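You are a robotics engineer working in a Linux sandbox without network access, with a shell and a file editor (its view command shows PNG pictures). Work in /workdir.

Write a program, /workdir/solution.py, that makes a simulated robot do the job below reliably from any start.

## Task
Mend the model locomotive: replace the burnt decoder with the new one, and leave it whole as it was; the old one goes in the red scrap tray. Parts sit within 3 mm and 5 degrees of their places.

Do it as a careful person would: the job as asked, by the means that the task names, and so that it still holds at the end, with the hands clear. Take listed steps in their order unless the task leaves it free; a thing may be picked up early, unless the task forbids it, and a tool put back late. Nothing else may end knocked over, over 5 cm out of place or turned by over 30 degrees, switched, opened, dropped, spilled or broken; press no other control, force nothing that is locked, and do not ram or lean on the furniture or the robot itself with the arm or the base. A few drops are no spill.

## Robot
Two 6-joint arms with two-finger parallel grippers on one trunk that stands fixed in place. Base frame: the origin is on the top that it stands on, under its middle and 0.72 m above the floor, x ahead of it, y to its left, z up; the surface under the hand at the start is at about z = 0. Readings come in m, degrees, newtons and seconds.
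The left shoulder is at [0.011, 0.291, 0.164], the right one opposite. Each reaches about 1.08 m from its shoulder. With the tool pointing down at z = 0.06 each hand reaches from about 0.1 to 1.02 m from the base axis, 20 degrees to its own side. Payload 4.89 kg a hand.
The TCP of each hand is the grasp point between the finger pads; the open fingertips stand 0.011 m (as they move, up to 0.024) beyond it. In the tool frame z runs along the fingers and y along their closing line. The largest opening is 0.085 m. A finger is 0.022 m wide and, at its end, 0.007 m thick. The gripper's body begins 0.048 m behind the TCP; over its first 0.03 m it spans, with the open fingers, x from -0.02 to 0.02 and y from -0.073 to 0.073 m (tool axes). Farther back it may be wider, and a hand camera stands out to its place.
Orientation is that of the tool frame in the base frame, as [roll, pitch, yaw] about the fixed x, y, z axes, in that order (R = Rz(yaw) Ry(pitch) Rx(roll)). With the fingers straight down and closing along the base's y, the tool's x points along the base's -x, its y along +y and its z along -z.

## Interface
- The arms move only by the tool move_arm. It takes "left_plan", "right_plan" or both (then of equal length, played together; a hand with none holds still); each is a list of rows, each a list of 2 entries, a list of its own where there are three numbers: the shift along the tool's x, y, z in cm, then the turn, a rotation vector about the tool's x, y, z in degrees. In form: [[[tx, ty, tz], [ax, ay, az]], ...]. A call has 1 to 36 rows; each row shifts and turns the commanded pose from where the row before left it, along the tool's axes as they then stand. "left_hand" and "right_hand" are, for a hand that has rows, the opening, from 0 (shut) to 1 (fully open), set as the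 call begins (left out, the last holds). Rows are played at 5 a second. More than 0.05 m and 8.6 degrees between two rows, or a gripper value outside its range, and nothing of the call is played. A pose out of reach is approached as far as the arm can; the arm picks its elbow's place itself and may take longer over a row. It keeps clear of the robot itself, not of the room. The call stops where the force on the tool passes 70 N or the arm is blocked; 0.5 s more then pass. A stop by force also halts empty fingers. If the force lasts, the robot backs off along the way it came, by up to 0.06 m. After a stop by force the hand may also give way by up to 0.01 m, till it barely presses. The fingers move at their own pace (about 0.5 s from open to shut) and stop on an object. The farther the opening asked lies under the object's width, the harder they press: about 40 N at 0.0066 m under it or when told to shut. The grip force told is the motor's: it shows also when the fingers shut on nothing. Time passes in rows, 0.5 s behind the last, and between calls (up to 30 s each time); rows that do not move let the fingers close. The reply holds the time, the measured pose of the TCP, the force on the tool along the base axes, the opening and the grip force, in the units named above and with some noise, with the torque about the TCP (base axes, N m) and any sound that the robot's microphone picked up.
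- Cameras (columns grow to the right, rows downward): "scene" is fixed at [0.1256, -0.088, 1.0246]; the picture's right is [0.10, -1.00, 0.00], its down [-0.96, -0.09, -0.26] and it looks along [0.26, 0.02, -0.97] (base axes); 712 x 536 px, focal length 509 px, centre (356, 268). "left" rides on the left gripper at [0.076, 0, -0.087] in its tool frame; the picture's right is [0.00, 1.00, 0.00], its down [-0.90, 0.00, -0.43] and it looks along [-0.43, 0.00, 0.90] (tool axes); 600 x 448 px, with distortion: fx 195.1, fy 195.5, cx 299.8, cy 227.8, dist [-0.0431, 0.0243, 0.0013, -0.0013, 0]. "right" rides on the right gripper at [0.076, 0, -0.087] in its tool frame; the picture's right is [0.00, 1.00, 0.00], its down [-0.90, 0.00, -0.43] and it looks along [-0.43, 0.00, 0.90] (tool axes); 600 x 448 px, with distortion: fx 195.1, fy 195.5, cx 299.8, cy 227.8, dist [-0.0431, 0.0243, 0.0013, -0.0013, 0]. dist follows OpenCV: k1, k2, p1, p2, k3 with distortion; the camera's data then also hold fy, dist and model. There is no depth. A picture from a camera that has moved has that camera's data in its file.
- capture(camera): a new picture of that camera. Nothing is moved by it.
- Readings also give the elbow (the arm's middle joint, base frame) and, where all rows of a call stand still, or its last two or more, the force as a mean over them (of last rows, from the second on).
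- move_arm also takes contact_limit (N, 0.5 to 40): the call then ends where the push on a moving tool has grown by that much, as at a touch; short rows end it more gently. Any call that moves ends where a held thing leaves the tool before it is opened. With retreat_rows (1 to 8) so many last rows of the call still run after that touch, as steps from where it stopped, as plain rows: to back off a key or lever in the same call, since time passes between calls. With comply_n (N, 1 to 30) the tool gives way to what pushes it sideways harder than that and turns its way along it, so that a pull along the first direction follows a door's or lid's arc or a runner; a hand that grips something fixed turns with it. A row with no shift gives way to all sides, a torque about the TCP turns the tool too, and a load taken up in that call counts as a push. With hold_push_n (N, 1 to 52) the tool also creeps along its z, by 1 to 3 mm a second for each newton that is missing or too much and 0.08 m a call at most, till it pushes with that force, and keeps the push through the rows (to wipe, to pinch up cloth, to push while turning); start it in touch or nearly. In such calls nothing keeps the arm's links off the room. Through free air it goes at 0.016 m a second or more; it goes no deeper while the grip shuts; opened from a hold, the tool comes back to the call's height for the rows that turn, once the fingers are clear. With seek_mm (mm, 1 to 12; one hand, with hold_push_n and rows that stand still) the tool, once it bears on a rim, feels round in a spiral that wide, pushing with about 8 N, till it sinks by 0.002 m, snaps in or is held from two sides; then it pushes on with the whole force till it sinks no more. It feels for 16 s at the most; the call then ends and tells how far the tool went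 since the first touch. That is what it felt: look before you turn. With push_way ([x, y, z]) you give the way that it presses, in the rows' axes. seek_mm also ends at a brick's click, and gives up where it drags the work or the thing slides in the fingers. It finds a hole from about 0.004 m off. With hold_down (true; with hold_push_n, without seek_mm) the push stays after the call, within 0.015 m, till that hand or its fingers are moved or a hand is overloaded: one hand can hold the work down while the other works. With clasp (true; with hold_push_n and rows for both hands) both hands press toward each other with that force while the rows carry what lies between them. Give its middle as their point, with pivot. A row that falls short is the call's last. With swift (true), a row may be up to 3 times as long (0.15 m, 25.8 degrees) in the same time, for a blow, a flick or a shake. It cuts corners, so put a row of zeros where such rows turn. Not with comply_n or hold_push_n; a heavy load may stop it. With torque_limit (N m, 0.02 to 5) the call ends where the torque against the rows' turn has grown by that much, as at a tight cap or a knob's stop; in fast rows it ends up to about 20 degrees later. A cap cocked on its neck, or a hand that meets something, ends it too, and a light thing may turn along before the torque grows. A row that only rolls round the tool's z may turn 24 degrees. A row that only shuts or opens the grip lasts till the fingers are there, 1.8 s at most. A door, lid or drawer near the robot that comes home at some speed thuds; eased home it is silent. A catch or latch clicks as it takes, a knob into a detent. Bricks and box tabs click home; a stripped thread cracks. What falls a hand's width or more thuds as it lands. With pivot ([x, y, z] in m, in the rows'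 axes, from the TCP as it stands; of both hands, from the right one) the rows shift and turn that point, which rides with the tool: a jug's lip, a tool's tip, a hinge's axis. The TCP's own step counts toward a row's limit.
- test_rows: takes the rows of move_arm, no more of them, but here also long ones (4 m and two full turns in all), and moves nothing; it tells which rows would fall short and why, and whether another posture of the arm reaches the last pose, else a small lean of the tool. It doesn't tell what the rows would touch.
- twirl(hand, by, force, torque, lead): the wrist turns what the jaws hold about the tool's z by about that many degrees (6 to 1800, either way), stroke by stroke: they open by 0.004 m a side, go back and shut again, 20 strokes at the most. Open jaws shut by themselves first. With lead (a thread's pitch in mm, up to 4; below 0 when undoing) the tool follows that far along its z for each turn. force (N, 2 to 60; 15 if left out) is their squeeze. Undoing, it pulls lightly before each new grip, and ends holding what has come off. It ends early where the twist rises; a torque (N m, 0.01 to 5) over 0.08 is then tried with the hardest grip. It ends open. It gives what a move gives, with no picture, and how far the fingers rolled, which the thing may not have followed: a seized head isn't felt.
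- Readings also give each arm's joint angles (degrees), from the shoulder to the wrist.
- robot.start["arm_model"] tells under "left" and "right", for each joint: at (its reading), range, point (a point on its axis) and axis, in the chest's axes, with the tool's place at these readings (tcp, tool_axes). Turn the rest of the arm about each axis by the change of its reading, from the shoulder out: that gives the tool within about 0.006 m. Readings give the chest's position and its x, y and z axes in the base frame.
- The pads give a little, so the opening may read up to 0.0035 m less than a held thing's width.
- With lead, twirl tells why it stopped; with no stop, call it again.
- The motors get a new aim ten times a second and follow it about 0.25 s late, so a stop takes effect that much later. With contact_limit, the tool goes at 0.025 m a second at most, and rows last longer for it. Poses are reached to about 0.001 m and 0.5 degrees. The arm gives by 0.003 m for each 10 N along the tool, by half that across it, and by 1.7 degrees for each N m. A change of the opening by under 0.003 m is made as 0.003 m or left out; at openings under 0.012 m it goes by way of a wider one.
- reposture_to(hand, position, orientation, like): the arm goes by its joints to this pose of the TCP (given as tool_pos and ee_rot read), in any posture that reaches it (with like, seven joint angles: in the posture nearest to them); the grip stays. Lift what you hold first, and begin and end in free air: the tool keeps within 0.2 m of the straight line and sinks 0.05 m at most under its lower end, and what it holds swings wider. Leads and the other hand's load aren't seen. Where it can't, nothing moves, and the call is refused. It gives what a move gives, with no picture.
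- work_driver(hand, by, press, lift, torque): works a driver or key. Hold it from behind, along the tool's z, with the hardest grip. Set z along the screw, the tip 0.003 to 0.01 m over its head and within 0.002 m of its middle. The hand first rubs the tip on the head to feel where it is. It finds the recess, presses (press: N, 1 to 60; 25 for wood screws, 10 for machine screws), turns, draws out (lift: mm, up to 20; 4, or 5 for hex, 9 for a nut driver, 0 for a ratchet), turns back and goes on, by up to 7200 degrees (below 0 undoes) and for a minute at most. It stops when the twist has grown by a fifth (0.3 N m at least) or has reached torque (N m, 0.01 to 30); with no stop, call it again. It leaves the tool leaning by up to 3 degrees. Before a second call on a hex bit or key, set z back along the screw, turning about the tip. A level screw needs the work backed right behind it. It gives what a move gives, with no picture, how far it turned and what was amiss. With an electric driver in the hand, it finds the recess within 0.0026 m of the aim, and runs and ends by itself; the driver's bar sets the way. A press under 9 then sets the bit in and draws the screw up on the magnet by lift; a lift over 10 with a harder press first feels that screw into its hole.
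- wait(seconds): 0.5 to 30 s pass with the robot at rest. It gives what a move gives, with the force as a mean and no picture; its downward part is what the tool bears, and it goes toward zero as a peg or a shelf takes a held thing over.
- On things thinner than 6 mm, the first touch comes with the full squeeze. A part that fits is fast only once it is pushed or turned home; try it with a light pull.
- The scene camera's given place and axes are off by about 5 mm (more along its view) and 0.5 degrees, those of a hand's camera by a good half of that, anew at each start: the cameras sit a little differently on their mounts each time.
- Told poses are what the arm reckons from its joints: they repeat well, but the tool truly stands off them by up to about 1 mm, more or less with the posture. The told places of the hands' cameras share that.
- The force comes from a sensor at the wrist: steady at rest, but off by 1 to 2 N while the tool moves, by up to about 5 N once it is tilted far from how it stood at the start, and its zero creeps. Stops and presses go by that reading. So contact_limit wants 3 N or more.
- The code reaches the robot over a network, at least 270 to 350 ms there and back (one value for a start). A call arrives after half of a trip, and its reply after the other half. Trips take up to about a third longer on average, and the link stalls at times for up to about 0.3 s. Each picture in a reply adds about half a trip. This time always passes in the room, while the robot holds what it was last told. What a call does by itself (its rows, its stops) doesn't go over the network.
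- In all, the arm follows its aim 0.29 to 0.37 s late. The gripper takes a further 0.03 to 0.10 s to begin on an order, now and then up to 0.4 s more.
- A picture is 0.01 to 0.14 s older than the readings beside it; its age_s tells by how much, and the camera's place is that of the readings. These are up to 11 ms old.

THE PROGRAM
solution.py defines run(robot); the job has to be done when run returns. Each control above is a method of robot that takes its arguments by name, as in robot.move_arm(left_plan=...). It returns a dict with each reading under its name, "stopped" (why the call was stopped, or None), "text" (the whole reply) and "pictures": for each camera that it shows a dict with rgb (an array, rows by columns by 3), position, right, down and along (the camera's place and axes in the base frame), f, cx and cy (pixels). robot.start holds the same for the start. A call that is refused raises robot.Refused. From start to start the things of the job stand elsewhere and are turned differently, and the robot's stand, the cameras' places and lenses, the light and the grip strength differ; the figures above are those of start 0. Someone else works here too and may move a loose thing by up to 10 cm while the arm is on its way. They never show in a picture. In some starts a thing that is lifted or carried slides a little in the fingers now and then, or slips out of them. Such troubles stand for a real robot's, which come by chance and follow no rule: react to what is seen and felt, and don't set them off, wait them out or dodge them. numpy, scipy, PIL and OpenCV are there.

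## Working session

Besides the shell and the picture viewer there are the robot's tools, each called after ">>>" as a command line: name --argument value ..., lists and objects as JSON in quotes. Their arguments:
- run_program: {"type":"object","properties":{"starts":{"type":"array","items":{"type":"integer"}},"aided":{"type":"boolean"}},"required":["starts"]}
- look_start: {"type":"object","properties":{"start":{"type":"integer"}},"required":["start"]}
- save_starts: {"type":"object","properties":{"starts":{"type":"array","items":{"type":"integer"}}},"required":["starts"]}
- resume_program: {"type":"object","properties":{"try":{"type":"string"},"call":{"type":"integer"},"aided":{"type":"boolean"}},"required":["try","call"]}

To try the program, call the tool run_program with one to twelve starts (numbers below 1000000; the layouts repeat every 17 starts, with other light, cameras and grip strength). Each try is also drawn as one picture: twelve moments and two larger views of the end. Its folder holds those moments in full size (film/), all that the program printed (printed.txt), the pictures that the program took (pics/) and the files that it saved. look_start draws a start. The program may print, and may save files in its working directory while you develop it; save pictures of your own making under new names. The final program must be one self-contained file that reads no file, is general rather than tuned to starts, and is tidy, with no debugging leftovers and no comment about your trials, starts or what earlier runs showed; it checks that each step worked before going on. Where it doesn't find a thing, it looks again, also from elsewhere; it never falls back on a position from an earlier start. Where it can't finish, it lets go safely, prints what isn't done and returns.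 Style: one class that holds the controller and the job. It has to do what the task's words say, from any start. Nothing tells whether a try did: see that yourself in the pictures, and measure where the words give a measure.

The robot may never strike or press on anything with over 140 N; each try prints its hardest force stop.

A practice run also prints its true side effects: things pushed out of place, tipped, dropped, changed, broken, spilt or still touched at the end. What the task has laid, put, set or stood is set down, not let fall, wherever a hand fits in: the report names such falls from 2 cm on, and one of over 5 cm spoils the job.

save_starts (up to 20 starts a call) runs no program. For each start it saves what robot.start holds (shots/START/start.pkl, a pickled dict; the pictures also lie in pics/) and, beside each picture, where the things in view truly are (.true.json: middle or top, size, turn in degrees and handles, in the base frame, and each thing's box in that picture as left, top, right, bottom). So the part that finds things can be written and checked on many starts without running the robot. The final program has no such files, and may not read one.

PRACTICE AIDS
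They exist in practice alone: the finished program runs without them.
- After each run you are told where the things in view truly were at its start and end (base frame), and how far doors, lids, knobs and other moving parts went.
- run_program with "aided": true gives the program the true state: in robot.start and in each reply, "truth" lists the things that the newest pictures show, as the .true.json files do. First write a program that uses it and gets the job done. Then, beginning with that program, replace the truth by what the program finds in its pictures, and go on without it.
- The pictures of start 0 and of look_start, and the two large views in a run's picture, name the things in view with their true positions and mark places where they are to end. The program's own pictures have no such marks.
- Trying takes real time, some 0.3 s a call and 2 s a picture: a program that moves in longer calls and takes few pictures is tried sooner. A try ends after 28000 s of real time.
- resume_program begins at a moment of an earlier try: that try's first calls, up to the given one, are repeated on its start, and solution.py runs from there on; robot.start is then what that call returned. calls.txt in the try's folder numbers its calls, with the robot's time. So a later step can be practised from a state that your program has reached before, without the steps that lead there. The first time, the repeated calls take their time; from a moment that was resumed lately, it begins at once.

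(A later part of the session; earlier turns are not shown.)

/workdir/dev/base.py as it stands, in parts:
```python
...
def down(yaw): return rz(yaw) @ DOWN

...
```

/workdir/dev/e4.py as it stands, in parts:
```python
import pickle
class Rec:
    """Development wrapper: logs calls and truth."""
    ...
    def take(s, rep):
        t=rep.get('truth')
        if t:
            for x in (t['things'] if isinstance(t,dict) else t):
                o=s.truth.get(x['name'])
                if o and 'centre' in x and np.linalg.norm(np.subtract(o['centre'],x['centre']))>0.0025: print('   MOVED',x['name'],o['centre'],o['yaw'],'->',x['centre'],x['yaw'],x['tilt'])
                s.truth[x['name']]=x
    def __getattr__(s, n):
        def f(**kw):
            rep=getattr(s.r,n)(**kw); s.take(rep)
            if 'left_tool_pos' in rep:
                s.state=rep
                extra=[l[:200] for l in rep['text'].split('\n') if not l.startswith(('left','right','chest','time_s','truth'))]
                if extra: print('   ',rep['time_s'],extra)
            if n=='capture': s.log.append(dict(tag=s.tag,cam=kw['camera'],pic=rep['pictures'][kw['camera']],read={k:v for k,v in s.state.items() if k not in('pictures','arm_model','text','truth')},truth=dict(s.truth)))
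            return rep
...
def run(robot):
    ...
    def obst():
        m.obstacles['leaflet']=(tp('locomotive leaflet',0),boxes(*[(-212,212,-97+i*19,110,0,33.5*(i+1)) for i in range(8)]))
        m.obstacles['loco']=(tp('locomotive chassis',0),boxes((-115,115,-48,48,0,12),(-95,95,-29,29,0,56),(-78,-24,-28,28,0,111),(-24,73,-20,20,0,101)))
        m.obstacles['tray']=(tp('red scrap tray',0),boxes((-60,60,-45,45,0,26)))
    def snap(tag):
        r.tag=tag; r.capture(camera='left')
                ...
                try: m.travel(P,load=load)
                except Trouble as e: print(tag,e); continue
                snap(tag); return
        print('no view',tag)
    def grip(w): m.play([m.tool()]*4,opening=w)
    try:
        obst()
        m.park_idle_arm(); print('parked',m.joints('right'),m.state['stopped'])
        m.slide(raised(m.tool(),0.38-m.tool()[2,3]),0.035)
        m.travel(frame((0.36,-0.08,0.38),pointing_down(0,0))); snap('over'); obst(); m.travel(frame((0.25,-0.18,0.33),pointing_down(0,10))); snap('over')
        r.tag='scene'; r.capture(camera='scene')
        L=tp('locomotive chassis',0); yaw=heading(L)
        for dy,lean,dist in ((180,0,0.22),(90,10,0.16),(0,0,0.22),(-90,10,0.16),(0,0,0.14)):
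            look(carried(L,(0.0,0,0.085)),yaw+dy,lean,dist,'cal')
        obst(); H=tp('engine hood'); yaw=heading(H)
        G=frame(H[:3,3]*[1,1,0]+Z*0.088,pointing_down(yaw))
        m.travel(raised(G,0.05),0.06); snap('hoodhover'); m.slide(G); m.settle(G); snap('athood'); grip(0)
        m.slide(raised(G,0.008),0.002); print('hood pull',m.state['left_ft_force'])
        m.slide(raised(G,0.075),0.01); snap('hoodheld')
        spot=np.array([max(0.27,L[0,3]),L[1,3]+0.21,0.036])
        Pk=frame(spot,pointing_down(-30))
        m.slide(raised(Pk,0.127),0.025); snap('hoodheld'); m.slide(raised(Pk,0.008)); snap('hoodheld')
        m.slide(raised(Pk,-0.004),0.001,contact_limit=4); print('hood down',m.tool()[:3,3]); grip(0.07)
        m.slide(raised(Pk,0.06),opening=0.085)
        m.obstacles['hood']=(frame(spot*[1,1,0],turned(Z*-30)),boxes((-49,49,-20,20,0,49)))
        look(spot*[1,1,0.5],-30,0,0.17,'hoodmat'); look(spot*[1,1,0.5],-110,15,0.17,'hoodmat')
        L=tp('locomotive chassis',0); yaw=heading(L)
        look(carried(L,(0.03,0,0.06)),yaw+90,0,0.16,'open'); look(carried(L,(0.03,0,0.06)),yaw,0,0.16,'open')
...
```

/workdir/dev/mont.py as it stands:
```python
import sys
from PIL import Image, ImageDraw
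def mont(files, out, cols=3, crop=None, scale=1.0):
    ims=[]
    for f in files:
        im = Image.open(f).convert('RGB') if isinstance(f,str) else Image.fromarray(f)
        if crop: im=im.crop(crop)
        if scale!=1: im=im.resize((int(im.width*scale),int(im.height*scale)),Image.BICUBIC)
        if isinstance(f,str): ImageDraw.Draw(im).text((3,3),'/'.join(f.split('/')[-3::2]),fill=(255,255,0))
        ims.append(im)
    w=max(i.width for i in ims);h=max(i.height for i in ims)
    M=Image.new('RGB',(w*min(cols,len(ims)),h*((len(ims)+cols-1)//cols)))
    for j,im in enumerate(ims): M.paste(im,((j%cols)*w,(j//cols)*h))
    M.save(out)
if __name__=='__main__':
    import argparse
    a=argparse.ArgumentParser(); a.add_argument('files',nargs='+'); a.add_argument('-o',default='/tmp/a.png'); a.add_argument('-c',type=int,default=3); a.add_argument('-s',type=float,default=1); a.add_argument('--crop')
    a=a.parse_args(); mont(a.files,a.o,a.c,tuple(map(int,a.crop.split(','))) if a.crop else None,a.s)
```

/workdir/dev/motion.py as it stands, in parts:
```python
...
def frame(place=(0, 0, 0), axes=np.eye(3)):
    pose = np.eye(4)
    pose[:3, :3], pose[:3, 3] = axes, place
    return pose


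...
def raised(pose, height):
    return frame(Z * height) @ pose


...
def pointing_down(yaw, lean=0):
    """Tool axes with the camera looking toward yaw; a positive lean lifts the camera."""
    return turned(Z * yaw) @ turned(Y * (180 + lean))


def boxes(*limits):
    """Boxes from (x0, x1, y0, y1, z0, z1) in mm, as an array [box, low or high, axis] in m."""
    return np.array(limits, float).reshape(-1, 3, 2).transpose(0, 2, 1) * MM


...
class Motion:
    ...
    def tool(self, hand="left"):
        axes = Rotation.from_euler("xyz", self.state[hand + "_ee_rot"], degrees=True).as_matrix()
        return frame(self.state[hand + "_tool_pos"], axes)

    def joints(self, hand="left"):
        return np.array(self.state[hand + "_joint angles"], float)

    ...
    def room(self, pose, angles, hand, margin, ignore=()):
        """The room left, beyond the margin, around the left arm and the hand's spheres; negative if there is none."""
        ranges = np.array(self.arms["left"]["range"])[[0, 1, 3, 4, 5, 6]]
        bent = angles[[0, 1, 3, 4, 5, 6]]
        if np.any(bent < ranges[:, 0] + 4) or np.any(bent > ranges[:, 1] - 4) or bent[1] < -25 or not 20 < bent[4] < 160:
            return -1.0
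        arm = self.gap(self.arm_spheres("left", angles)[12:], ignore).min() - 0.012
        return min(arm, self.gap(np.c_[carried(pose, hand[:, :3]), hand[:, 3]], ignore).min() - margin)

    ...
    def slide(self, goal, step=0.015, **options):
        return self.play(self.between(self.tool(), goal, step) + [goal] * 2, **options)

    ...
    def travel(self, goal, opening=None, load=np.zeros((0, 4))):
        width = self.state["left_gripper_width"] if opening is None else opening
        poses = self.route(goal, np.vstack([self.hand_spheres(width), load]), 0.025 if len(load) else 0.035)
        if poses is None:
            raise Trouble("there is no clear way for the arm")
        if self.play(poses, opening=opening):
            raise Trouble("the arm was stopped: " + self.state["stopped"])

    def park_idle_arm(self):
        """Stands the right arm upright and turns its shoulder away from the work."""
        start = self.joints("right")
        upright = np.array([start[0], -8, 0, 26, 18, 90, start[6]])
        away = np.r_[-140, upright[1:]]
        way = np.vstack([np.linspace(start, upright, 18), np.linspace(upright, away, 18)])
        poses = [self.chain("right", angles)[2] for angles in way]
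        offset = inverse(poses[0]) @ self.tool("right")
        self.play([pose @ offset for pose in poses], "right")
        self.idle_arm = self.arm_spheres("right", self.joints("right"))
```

View /tmp/a.png

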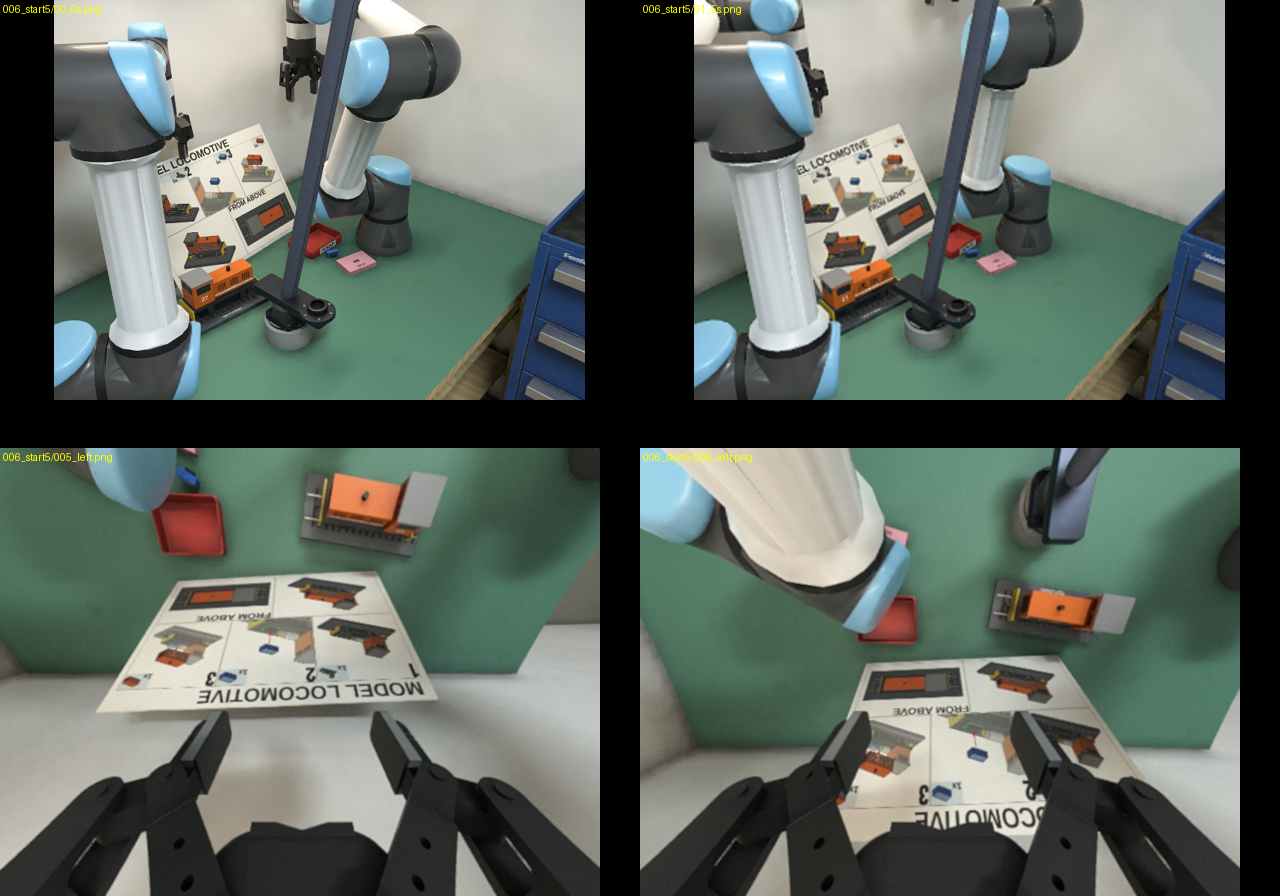

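```bash
cd /workdir && cat > dev/e5.py <<'EOF'
def run(robot):
    m=Motion(robot)
    m.slide(raised(m.tool(),0.36-m.tool()[2,3]),0.035)
    m.slide(frame((0.25,0.0,0.36),pointing_down(-30)),0.035)
    print(m.slide(frame((0.25,-0.05,0.42),pointing_down(-60,-70)),0.035), m.joints())
    robot.capture(camera='left')
    print(robot.test_rows(left_plan=[[[0,0,0],[0,0,0]],[[0,-30,-20],[0,0,0]]])['text'])
EOF
cat dev/motion.py dev/e5.py > solution.py
```

```text
(no output)
```

>>> run_program --starts '[5,0,2,12]'

```text
start 5: the program ran to its end; ended at 9 s after 5 calls; force stops 0; side effects: none; picture: runs/007_start5/film.png
truly, at the start (base frame, m): locomotive chassis middle [0.169, 0.039, 0.056], turned -98.0 degrees; new decoder middle [0.114, -0.274, 0.009], turned 64.0 degrees; engine hood middle [0.165, 0.015, 0.077], turned -98.0 degrees; loco scrap top [0.186, -0.288, 0.004], turned -91.0 degrees; locomotive leaflet middle [0.364, -0.127, 0.133], turned -87.0 degrees; red scrap tray middle [0.186, -0.288, 0.013], turned -91.0 degrees
truly, at the end (base frame, m): locomotive chassis middle [0.169, 0.039, 0.056], turned -98.0 degrees; new decoder middle [0.114, -0.274, 0.009], turned 64.0 degrees; engine hood middle [0.165, 0.015, 0.077], turned -98.0 degrees; loco scrap top [0.186, -0.288, 0.004], turned -91.0 degrees; locomotive leaflet middle [0.364, -0.127, 0.133], turned -87.0 degrees; red scrap tray middle [0.186, -0.288, 0.013], turned -91.0 degrees
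None [ 46.2 -20.1   0.  133.3 182.7  77.1  -5. ]
left hand would fall short: row 2 (row 2: the arm would meet the robot's body; short by 0.138 m and 0.0 degrees; no clear posture reaches the last pose from here)

start 0: the program ran to its end; ended at 10 s after 5 calls; force stops 0; side effects: none; picture: runs/007_start0/film.png
truly, at the start (base frame, m): locomotive chassis middle [0.28, -0.026, 0.056], turned -54.0 degrees; new decoder middle [0.282, -0.28, 0.011], turned 72.0 degrees; engine hood middle [0.294, -0.045, 0.077], turned -54.0 degrees; loco scrap top [0.44, -0.233, 0.004], turned -101.0 degrees; locomotive leaflet middle [0.625, 0.025, 0.133], turned -88.0 degrees; red scrap tray middle [0.44, -0.233, 0.013], turned -101.0 degrees; decoder holder middle [0.312, -0.23, 0.006], turned -94.0 degrees
truly, at the end (base frame, m): locomotive chassis middle [0.28, -0.026, 0.056], turned -54.0 degrees; new decoder middle [0.282, -0.28, 0.011], turned 72.0 degrees; engine hood middle [0.294, -0.045, 0.077], turned -54.0 degrees; loco scrap top [0.44, -0.233, 0.004], turned -101.0 degrees; red scrap tray middle [0.44, -0.233, 0.013], turned -101.0 degrees; decoder holder middle [0.312, -0.23, 0.006], turned -94.0 degrees
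None [ 46.2 -20.1   0.  133.2 182.4  77.   -4.8]
left hand would fall short: row 2 (row 2: the arm would meet the robot's body; short by 0.139 m and 0.0 degrees; no clear posture reaches the last pose from here)

start 2: the program ran to its end; ended at 9 s after 5 calls; force stops 0; side effects: none; picture: runs/007_start2/film.png
truly, at the start (base frame, m): locomotive chassis middle [0.227, -0.057, 0.056], turned -91.0 degrees; engine hood middle [0.226, -0.081, 0.077], turned -91.0 degrees; loco scrap top [0.279, -0.248, 0.004], turned 4.0 degrees; locomotive leaflet middle [0.468, -0.124, 0.133], turned -88.0 degrees; red scrap tray middle [0.279, -0.248, 0.013], turned 4.0 degrees
truly, at the end (base frame, m): locomotive chassis middle [0.227, -0.057, 0.056], turned -91.0 degrees; engine hood middle [0.226, -0.081, 0.077], turned -91.0 degrees; loco scrap top [0.279, -0.248, 0.004], turned 4.0 degrees; locomotive leaflet middle [0.468, -0.124, 0.133], turned -88.0 degrees; red scrap tray middle [0.279, -0.248, 0.013], turned 4.0 degrees
None [ 46.1 -20.1   0.  133.1 182.2  76.9  -4.9]
left hand would fall short: row 2 (row 2: the arm would meet the robot's body; short by 0.138 m and 0.0 degrees; no clear posture reaches the last pose from here)

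start 12: the program ran to its end; ended at 9 s after 5 calls; force stops 0; side effects: none; picture: runs/007_start12/film.png
truly, at the start (base frame, m): locomotive chassis middle [0.207, 0.043, 0.056], turned -131.0 degrees; new decoder middle [0.139, -0.246, 0.015], turned -104.0 degrees; engine hood middle [0.191, 0.025, 0.077], turned -131.0 degrees; loco scrap top [0.267, -0.303, 0.004], turned -95.0 degrees; locomotive leaflet middle [0.467, -0.163, 0.133], turned -92.0 degrees; red scrap tray middle [0.267, -0.303, 0.013], turned -95.0 degrees
truly, at the end (base frame, m): locomotive chassis middle [0.207, 0.043, 0.056], turned -131.0 degrees; new decoder middle [0.139, -0.246, 0.015], turned -104.0 degrees; engine hood middle [0.191, 0.025, 0.077], turned -131.0 degrees; loco scrap top [0.267, -0.303, 0.004], turned -95.0 degrees; locomotive leaflet middle [0.467, -0.163, 0.133], turned -92.0 degrees; red scrap tray middle [0.267, -0.303, 0.013], turned -95.0 degrees
None [ 45.8 -20.1   0.  133.3 182.7  76.3  -4.9]
left hand would fall short: row 2 (row 2: the arm would meet the robot's body; short by 0.138 m and 0.0 degrees; no clear posture reaches the last pose from here)
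```

```bash
cd /workdir; python3 dev/mont.py $(for d in runs/007*; do ls $d/pics/*_left.png | tail -1; done) -c 2
```

```text
(no output)
```

View /tmp/a.png

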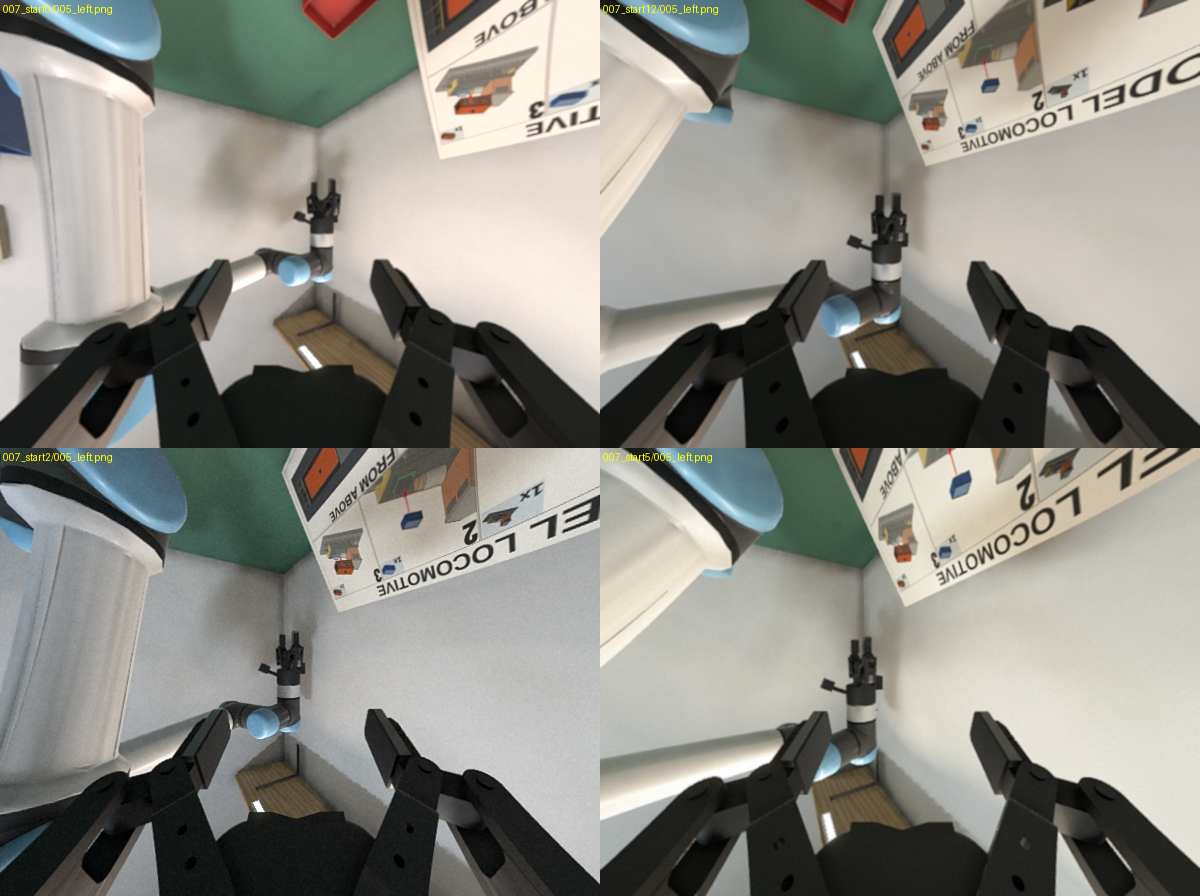

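```bash
cd /workdir; python3 - <<'EOF'
import json,glob,pickle,numpy as np,cv2
def ray(c,u,v):
    K=np.array([[c['f'],0,c['cx']],[0,c.get('fy',c['f']),c['cy']],[0,0,1]]); p=cv2.undistortPoints(np.array([[[u,v]]],float),K,np.array(c.get('dist',[0]*5),float))[0,0]
    return np.array(c['position']), np.array(c['right'])*p[0]+np.array(c['down'])*p[1]+np.array(c['along'])
for s,corner,shelf,extra in ((0,(319,128),(274,323),[(5,210),(5,258)]),(2,(283,573-448),(236,768-448),[]),(5,(864-600,568-448),(814-600,778-448),[])):
    c=json.load(open(f'runs/007_start{s}/pics/005_left.json'))
    o,d=ray(c,*corner); P=o-d*o[2]/d[2]; print(s,'corner',P.round(3))
    for px in [shelf]+extra:
        o,d=ray(c,*px); print('   on right wall',(o+d*(P[1]-o[1])/d[1]).round(3))
for i in range(17):
    c=pickle.load(open(f'shots/{i}/start.pkl','rb'))['pictures']['right']; im=c['rgb'].astype(int)
    g=((im[...,1]-im[...,0])>12)&((im[...,1]-im[...,2])>3); g=cv2.morphologyEx(g.astype('u1'),cv2.MORPH_OPEN,np.ones((3,3)))
    v,u=np.nonzero(g[:255]); k=np.random.choice(len(u),3000); P=np.array([(lambda o,d:o-d*o[2]/d[2])(*ray(c,a,b)) for a,b in zip(u[k],v[k])])
    print(i,'wall y %.3f x %.3f'%(np.percentile(P[:,1],0.2),np.percentile(P[:,0],99.8)),end='; ')
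EOF
```

```text
0 corner [ 0.741 -0.724  0.   ]
   on right wall [ 0.507 -0.724  0.882]
   on right wall [-0.175 -0.724  0.381]
   on right wall [-0.184 -0.724  0.496]
2 corner [ 0.579 -0.77   0.   ]
   on right wall [ 0.353 -0.77   0.842]
5 corner [ 0.493 -0.771  0.   ]
   on right wall [ 0.262 -0.771  0.861]
0 wall y -0.732 x 0.735; 1 wall y -0.781 x 0.657; 2 wall y -0.780 x 0.587; 3 wall y -0.729 x 0.692; 4 wall y -0.734 x 0.688; 5 wall y -0.783 x 0.494; 6 wall y -0.731 x 0.637; 7 wall y -0.783 x 0.691; 8 wall y -0.726 x 0.740; 9 wall y -0.738 x 0.745; 10 wall y -0.783 x 0.694; 11 wall y -0.777 x 0.560; 12 wall y -0.780 x 0.581; 13 wall y -0.785 x 0.654; 14 wall y -0.732 x 0.724; 15 wall y -0.783 x 0.695; 16 wall y -0.778 x 0.664; 
```

```bash
cd /workdir
python3 - <<'EOF'
s=open('dev/motion.py').read()
s=s.replace('''        upright = np.array([start[0], -8, 0, 26, 18, 90, start[6]])
        away = np.r_[-140, upright[1:]]
        way = np.vstack([np.linspace(start, upright, 18), np.linspace(upright, away, 18)])
''','''        folded = np.array([min(start[0], -30), -33, 0, 82, 49, 90, start[6]])
        away = np.r_[-140, folded[1:]]
        upright = np.array([-140, -8, 0, 26, 18, 90, start[6]])
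        way = np.vstack([np.linspace(start, folded, 14), np.linspace(folded, away, 18), np.linspace(away, upright, 10)])
''').replace("bent[1] < -25","bent[1] < -33")
open('dev/motion.py','w').write(s)
s=open('dev/e4.py').read()
s=s.replace("import pickle\n","import pickle, builtins\ndef print(*a): builtins.print(*a,file=open('log.txt','a'))\n")
s=s.replace("'time_s','truth'))","'time_s','truth','head'))")
s=s.replace("if o and 'centre' in x and np","if o and 'centre' in x and s.state['left_finger_force']<5 and np")
s=s.replace("m.travel(frame((0.36,-0.08,0.38),pointing_down(0,0))); snap('over'); obst(); m.travel(frame((0.25,-0.18,0.33),pointing_down(0,10)))","m.travel(frame((0.29,-0.03,0.36),pointing_down(0,-5))); snap('over'); obst(); m.travel(frame((0.25,-0.18,0.30),pointing_down(0,10)))")
s=s.replace("m.obstacles['tray']=","m.obstacles['wall']=(frame((T['locomotive leaflet']['centre'][0]+0.11,0,0)),boxes((0,500,-1000,1000,0,1000)))\n        m.obstacles['tray']=")
s=s.replace("spot=np.array([max(0.27,L[0,3]),L[1,3]+0.21,0.036])","spot=np.array([max(0.33,L[0,3]),L[1,3]+0.19,0.036])")
s=s.replace("m.slide(raised(m.tool(),0.38-m.tool()[2,3]),0.035)","m.slide(raised(m.tool(),0.365-m.tool()[2,3]),0.035)")
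open('dev/e4.py','w').write(s)
EOF
cat dev/motion.py dev/e4.py > solution.py
```

```text
(no output)
```

>>> run_program --starts '[5,2,11,7,3,9,0]' --aided true

```text
start 5: the program ran to its end; ended at 166 s after 77 calls; force stops 0; side effects: none; picture: runs/008_start5/film.png
truly, at the start (base frame, m): locomotive chassis middle [0.169, 0.039, 0.056], turned -98.0 degrees; new decoder middle [0.114, -0.274, 0.009], turned 64.0 degrees; engine hood middle [0.165, 0.015, 0.077], turned -98.0 degrees; loco scrap top [0.186, -0.288, 0.004], turned -91.0 degrees; locomotive leaflet middle [0.364, -0.127, 0.133], turned -87.0 degrees; red scrap tray middle [0.186, -0.288, 0.013], turned -91.0 degrees
truly, at the end (base frame, m): locomotive chassis middle [0.168, 0.039, 0.056], turned -98.0 degrees; new decoder middle [0.114, -0.274, 0.009], turned 64.0 degrees; engine hood middle [0.33, 0.229, 0.025], turned -30.0 degrees; burnt decoder middle [0.186, -0.288, 0.013], turned -90.0 degrees; loco scrap top [0.186, -0.288, 0.004], turned -91.0 degrees; locomotive leaflet middle [0.364, -0.127, 0.133], turned -87.0 degrees; red scrap tray middle [0.186, -0.288, 0.013], turned -91.0 degrees; decoder holder middle [0.048, -0.287, 0.006], turned -105.0 degrees

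start 2: the program ran to its end; ended at 152 s after 71 calls; force stops 0; side effects: none; picture: runs/008_start2/film.png
truly, at the start (base frame, m): locomotive chassis middle [0.227, -0.057, 0.056], turned -91.0 degrees; engine hood middle [0.226, -0.081, 0.077], turned -91.0 degrees; loco scrap top [0.279, -0.248, 0.004], turned 4.0 degrees; locomotive leaflet middle [0.468, -0.124, 0.133], turned -88.0 degrees; red scrap tray middle [0.279, -0.248, 0.013], turned 4.0 degrees
truly, at the end (base frame, m): locomotive chassis middle [0.227, -0.057, 0.056], turned -91.0 degrees; new decoder middle [0.149, -0.314, 0.015], turned -51.0 degrees; engine hood middle [0.33, 0.133, 0.025], turned -30.0 degrees; burnt decoder middle [0.279, -0.248, 0.013], turned -90.0 degrees; loco scrap top [0.279, -0.248, 0.004], turned 4.0 degrees; red scrap tray middle [0.279, -0.248, 0.013], turned 4.0 degrees; decoder holder middle [0.149, -0.314, 0.006], turned -51.0 degrees; locomotive leaflet middle [0.468, -0.124, 0.133], turned -88.0 degrees

start 11: the program ran to its end; ended at 161 s after 75 calls; force stops 0; side effects: none; picture: runs/008_start11/film.png
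truly, at the start (base frame, m): locomotive chassis middle [0.278, -0.056, 0.056], turned -128.0 degrees; new decoder middle [0.276, -0.291, 0.008], turned -176.0 degrees; engine hood middle [0.263, -0.075, 0.077], turned -128.0 degrees; loco scrap top [0.394, -0.334, 0.004], turned -82.0 degrees; locomotive leaflet middle [0.566, -0.008, 0.133], turned -94.0 degrees; red scrap tray middle [0.394, -0.334, 0.013], turned -82.0 degrees; decoder holder middle [0.242, -0.242, 0.006], turned -113.0 degrees
truly, at the end (base frame, m): locomotive chassis middle [0.278, -0.056, 0.056], turned -129.0 degrees; new decoder middle [0.276, -0.291, 0.008], turned -176.0 degrees; engine hood middle [0.33, 0.134, 0.025], turned -30.0 degrees; burnt decoder middle [0.394, -0.333, 0.013], turned -90.0 degrees; loco scrap top [0.394, -0.334, 0.004], turned -82.0 degrees; decoder holder middle [0.242, -0.242, 0.006], turned -113.0 degrees; red scrap tray middle [0.394, -0.334, 0.013], turned -82.0 degrees; locomotive leaflet middle [0.566, -0.008, 0.133], turned -94.0 degrees

start 7: the program ran to its end; ended at 172 s after 77 calls; force stops 0; side effects: none; picture: runs/008_start7/film.png
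truly, at the start (base frame, m): locomotive chassis middle [0.24, 0.024, 0.056], turned -121.0 degrees; new decoder middle [0.23, -0.254, 0.015], turned -72.0 degrees; engine hood middle [0.228, 0.004, 0.077], turned -121.0 degrees; loco scrap top [0.385, -0.342, 0.004], turned -99.0 degrees; locomotive leaflet middle [0.555, -0.104, 0.133], turned -91.0 degrees; red scrap tray middle [0.385, -0.342, 0.013], turned -99.0 degrees
truly, at the end (base frame, m): locomotive chassis middle [0.24, 0.024, 0.056], turned -121.0 degrees; new decoder middle [0.23, -0.254, 0.015], turned -72.0 degrees; burnt decoder middle [0.385, -0.343, 0.013], turned -90.0 degrees; loco scrap top [0.385, -0.342, 0.004], turned -99.0 degrees; decoder holder middle [0.23, -0.254, 0.006], turned -72.0 degrees; locomotive leaflet middle [0.555, -0.104, 0.133], turned -91.0 degrees; red scrap tray middle [0.385, -0.342, 0.013], turned -99.0 degrees

start 3: the program ran to its end; ended at 174 s after 75 calls; force stops 0; side effects: none; picture: runs/008_start3/film.png
truly, at the start (base frame, m): locomotive chassis middle [0.326, -0.002, 0.056], turned -53.0 degrees; new decoder middle [0.32, -0.261, 0.011], turned 80.0 degrees; engine hood middle [0.341, -0.021, 0.077], turned -53.0 degrees; loco scrap top [0.491, -0.247, 0.004], turned -99.0 degrees; locomotive leaflet middle [0.576, 0.059, 0.133], turned -96.0 degrees; red scrap tray middle [0.491, -0.247, 0.013], turned -99.0 degrees; decoder holder middle [0.307, -0.201, 0.006], turned -109.0 degrees
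truly, at the end (base frame, m): locomotive chassis middle [0.326, -0.002, 0.056], turned -53.0 degrees; new decoder middle [0.32, -0.261, 0.011], turned 80.0 degrees; engine hood middle [0.329, 0.188, 0.025], turned -30.0 degrees; burnt decoder middle [0.49, -0.248, 0.013], turned -90.0 degrees; loco scrap top [0.491, -0.247, 0.004], turned -99.0 degrees; decoder holder middle [0.307, -0.201, 0.006], turned -109.0 degrees; red scrap tray middle [0.491, -0.247, 0.013], turned -99.0 degrees; locomotive leaflet middle [0.576, 0.059, 0.133], turned -96.0 degrees

start 9: the program ran to its end; ended at 184 s after 79 calls; force stops 0; side effects: none; picture: runs/008_start9/film.png
truly, at the start (base frame, m): locomotive chassis middle [0.251, 0.08, 0.056], turned -30.0 degrees; new decoder middle [0.294, -0.197, 0.009], turned -144.0 degrees; engine hood middle [0.272, 0.068, 0.077], turned -30.0 degrees; loco scrap top [0.457, -0.283, 0.004], turned -94.0 degrees; locomotive leaflet middle [0.563, 0.064, 0.133], turned -104.0 degrees; red scrap tray middle [0.457, -0.283, 0.013], turned -94.0 degrees
truly, at the end (base frame, m): locomotive chassis middle [0.251, 0.08, 0.056], turned -30.0 degrees; new decoder middle [0.294, -0.197, 0.009], turned -144.0 degrees; engine hood middle [0.33, 0.27, 0.025], turned -30.0 degrees; burnt decoder middle [0.47, -0.283, 0.013], turned 180.0 degrees; loco scrap top [0.457, -0.283, 0.004], turned -94.0 degrees; locomotive leaflet middle [0.563, 0.064, 0.133], turned -104.0 degrees; decoder holder middle [0.311, -0.282, 0.006], turned -107.0 degrees; red scrap tray middle [0.457, -0.283, 0.013], turned -94.0 degrees

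start 0: the program ran to its end; ended at 180 s after 79 calls; force stops 0; side effects: none; picture: runs/008_start0/film.png
truly, at the start (base frame, m): locomotive chassis middle [0.28, -0.026, 0.056], turned -54.0 degrees; new decoder middle [0.282, -0.28, 0.011], turned 72.0 degrees; engine hood middle [0.294, -0.045, 0.077], turned -54.0 degrees; loco scrap top [0.44, -0.233, 0.004], turned -101.0 degrees; locomotive leaflet middle [0.625, 0.025, 0.133], turned -88.0 degrees; red scrap tray middle [0.44, -0.233, 0.013], turned -101.0 degrees; decoder holder middle [0.312, -0.23, 0.006], turned -94.0 degrees
truly, at the end (base frame, m): locomotive chassis middle [0.279, -0.026, 0.056], turned -54.0 degrees; new decoder middle [0.282, -0.28, 0.011], turned 72.0 degrees; engine hood middle [0.329, 0.164, 0.025], turned -30.0 degrees; burnt decoder middle [0.44, -0.233, 0.013], turned -90.0 degrees; loco scrap top [0.44, -0.233, 0.004], turned -101.0 degrees; decoder holder middle [0.312, -0.23, 0.006], turned -94.0 degrees; red scrap tray middle [0.44, -0.233, 0.013], turned -101.0 degrees; locomotive leaflet middle [0.625, 0.025, 0.133], turned -88.0 degrees
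```

```bash
cd /workdir; for d in runs/008*; do echo $d; grep -v "changed by as much" $d/log.txt | grep -v "^{" | cut -c1-150 | tr '\n' '|' ; echo; done
```

```text
runs/008_start0
parked [-140.6   -8.3    0.    26.3   18.2   89.9  -19.9] None|    71.1 ['heard: pop']|hood pull [0.1, 0.4, -1.1]|hood down [0.3299 0.1634 0.0392]|    127.3 ['heard: pop']|old pull [0.3, 0.0, -1.1]|tray 0 -90|old down [ 0.4404 -0.2335  0.0365]|no view new|
runs/008_start11
parked [-140.    -8.1    0.    25.8   18.    90.   -39.9] None|    61.1 ['heard: pop']|hood pull [0.6, 0.5, -0.5]|hood down [0.331  0.1338 0.0478]|    113.8 ['heard: pop']|old pull [0.3, 0.1, -1.1]|tray 0 -90|old down [ 0.3939 -0.3342  0.0358]|no view new|no view new|
runs/008_start2
parked [-140.3   -8.3    0.    26.4   18.2   90.1  -30.9] None|    60.0 ['heard: pop']|hood pull [0.0, 0.0, -0.4]|hood down [0.3303 0.1328 0.0357]|    116.6 ['heard: pop']|old pull [-0.4, -0.1, -0.4]|tray 0 -90|old down [ 0.2794 -0.2481  0.0357]|no view new|no view new|no view new|no view new|
runs/008_start3
parked [-139.6   -8.2    0.    26.3   18.2   90.2  -14.4] None|    61.8 ['heard: pop']|hood pull [-0.3, 0.2, -0.2]|hood down [0.3299 0.188  0.0363]|    118.5 ['heard: pop']|old pull [-0.2, 0.0, 0.0]|tray 0 -90|old down [ 0.4909 -0.2473  0.0356]|no view new|
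runs/008_start5
parked [-140.2   -8.     0.    26.1   18.    89.9  -29.6] None|    60.0 ['heard: pop']|hood pull [0.0, 0.1, -0.7]|hood down [0.3303 0.2294 0.0366]|    113.0 ['heard: pop']|old pull [0.2, 0.4, -0.4]|tray 0 -90|old down [ 0.1858 -0.2884  0.0357]|no view new|
runs/008_start7
parked [-140.8   -8.3    0.    26.3   18.    89.7  -33.6] None|    61.3 ['heard: pop']|hood pull [0.1, 0.1, -0.8]|hood down [0.3301 0.2135 0.0365]|    115.1 ['heard: pop']|old pull [-0.4, 1.2, -0.2]|tray 0 -90|old down [ 0.3853 -0.3429  0.0364]|no view new|
runs/008_start9
parked [-140.5   -7.9    0.    25.5   17.7   89.9   -7.3] None|    70.2 ['heard: pop']|hood pull [0.7, 0.7, -0.3]|hood down [0.3307 0.2695 0.0391]|    123.3 ['heard: pop']|old pull [0.3, 0.2, -0.1]|tray 20 180|old down [ 0.4572 -0.2829  0.0384]|no view new|
```

```bash
cd /workdir; cat > dev/data.py <<'EOF'
import pickle,glob,sys
sys.path.insert(0,'/workdir/dev')
from mont import mont
def load(d): return pickle.load(open(d+'/log.pkl','rb'))
RUNS=sorted(glob.glob('/workdir/runs/008_*'))+['/workdir/runs/006_start8']
EOF
python3 - <<'EOF'
import sys; sys.path.insert(0,'dev')
from data import *
ims=[]
for s in (11,9,0,2):
    for e in load(f'runs/008_start{s}'):
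        if e['tag'] in('hoodheld',):
            t=e['truth']['engine hood']; print(s,e['read']['left_tool_pos'],t['centre'],t['yaw'],t['tilt'],e['read']['left_ft_force'],e['read']['left_finger_force'])
            if s in(11,9): ims.append(e['pic']['rgb'])
mont(ims,'/tmp/a.png',3,(170,130,430,400),1.5)
EOF
```

```text
11 [0.2624, -0.0752, 0.1629] [0.262, -0.074, 0.151] -129.0 0 [-0.2, 0.4, -0.7] 32.2
11 [0.3302, 0.1342, 0.1632] [0.33, 0.134, 0.148] -30.0 0 [0.4, -0.5, -0.8] 32.3
11 [0.3308, 0.1339, 0.0478] [0.33, 0.134, 0.025] -30.0 0 [-2.2, 2.3, 10.4] 31.6
9 [0.2722, 0.0682, 0.1624] [0.272, 0.069, 0.15] -30.0 0 [0.0, 0.3, 0.1] 36.9
9 [0.3302, 0.2697, 0.1638] [0.33, 0.271, 0.149] -30.0 0 [0.1, -0.2, -0.1] 37.0
9 [0.3304, 0.2696, 0.044] [0.33, 0.27, 0.029] -30.0 0 [-0.1, 0.1, -0.3] 36.9
0 [0.2936, -0.0446, 0.1627] [0.293, -0.044, 0.148] -54.0 1 [-0.1, 0.2, -0.9] 39.5
0 [0.3303, 0.1634, 0.1627] [0.33, 0.163, 0.148] -30.0 1 [0.1, -0.5, -0.1] 39.9
0 [0.33, 0.1637, 0.0442] [0.329, 0.164, 0.03] -30.0 1 [0.1, 0.4, -0.5] 39.6
2 [0.2258, -0.0807, 0.163] [0.226, -0.08, 0.152] -91.0 1 [0.3, -0.2, -0.9] 29.9
2 [0.3286, 0.1327, 0.1634] [0.328, 0.133, 0.152] -30.0 0 [-0.4, -0.5, -0.1] 30.0
2 [0.3305, 0.1338, 0.0446] [0.33, 0.134, 0.034] -30.0 1 [0.0, 0.0, -0.3] 29.4
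```

View /tmp/a.png

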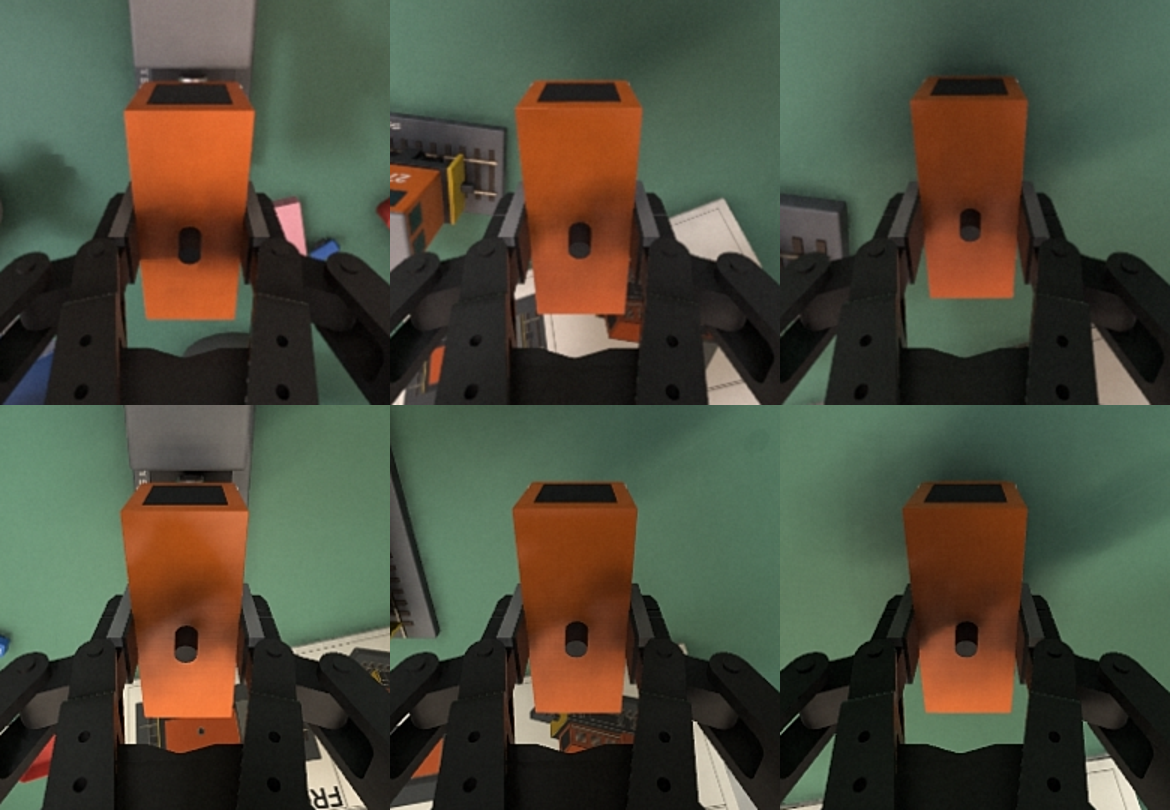

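```bash
cd /workdir
python3 - <<'EOF'
import sys; sys.path.insert(0,'dev')
from data import *
ims=[]
for s,tags in ((2,('over',)),(7,('over',)),(3,('cal',))):
    ims+=[e['pic']['rgb'] for e in load(f'runs/008_start{s}') if e['tag'] in tags]
mont(ims,'/tmp/a.png',3,None,0.85)
import numpy as np,cv2
ims=[]
for d in RUNS:
    for e in [e for e in load(d) if e['tag']=='new'][:4]:
        c=e['pic']; P=np.array(e['truth']['new decoder']['centre'])-c['position']; z=P@c['along']; u=int(c['cx']+c['f']*(P@c['right'])/z); v=int(c['cy']+c['f']*(P@c['down'])/z)
        ims.append(c['rgb'][v-40:v+40,u-40:u+40])
mont(ims,'/tmp/b.png',8,None,2.6)
EOF
```

```text
(no output)
```

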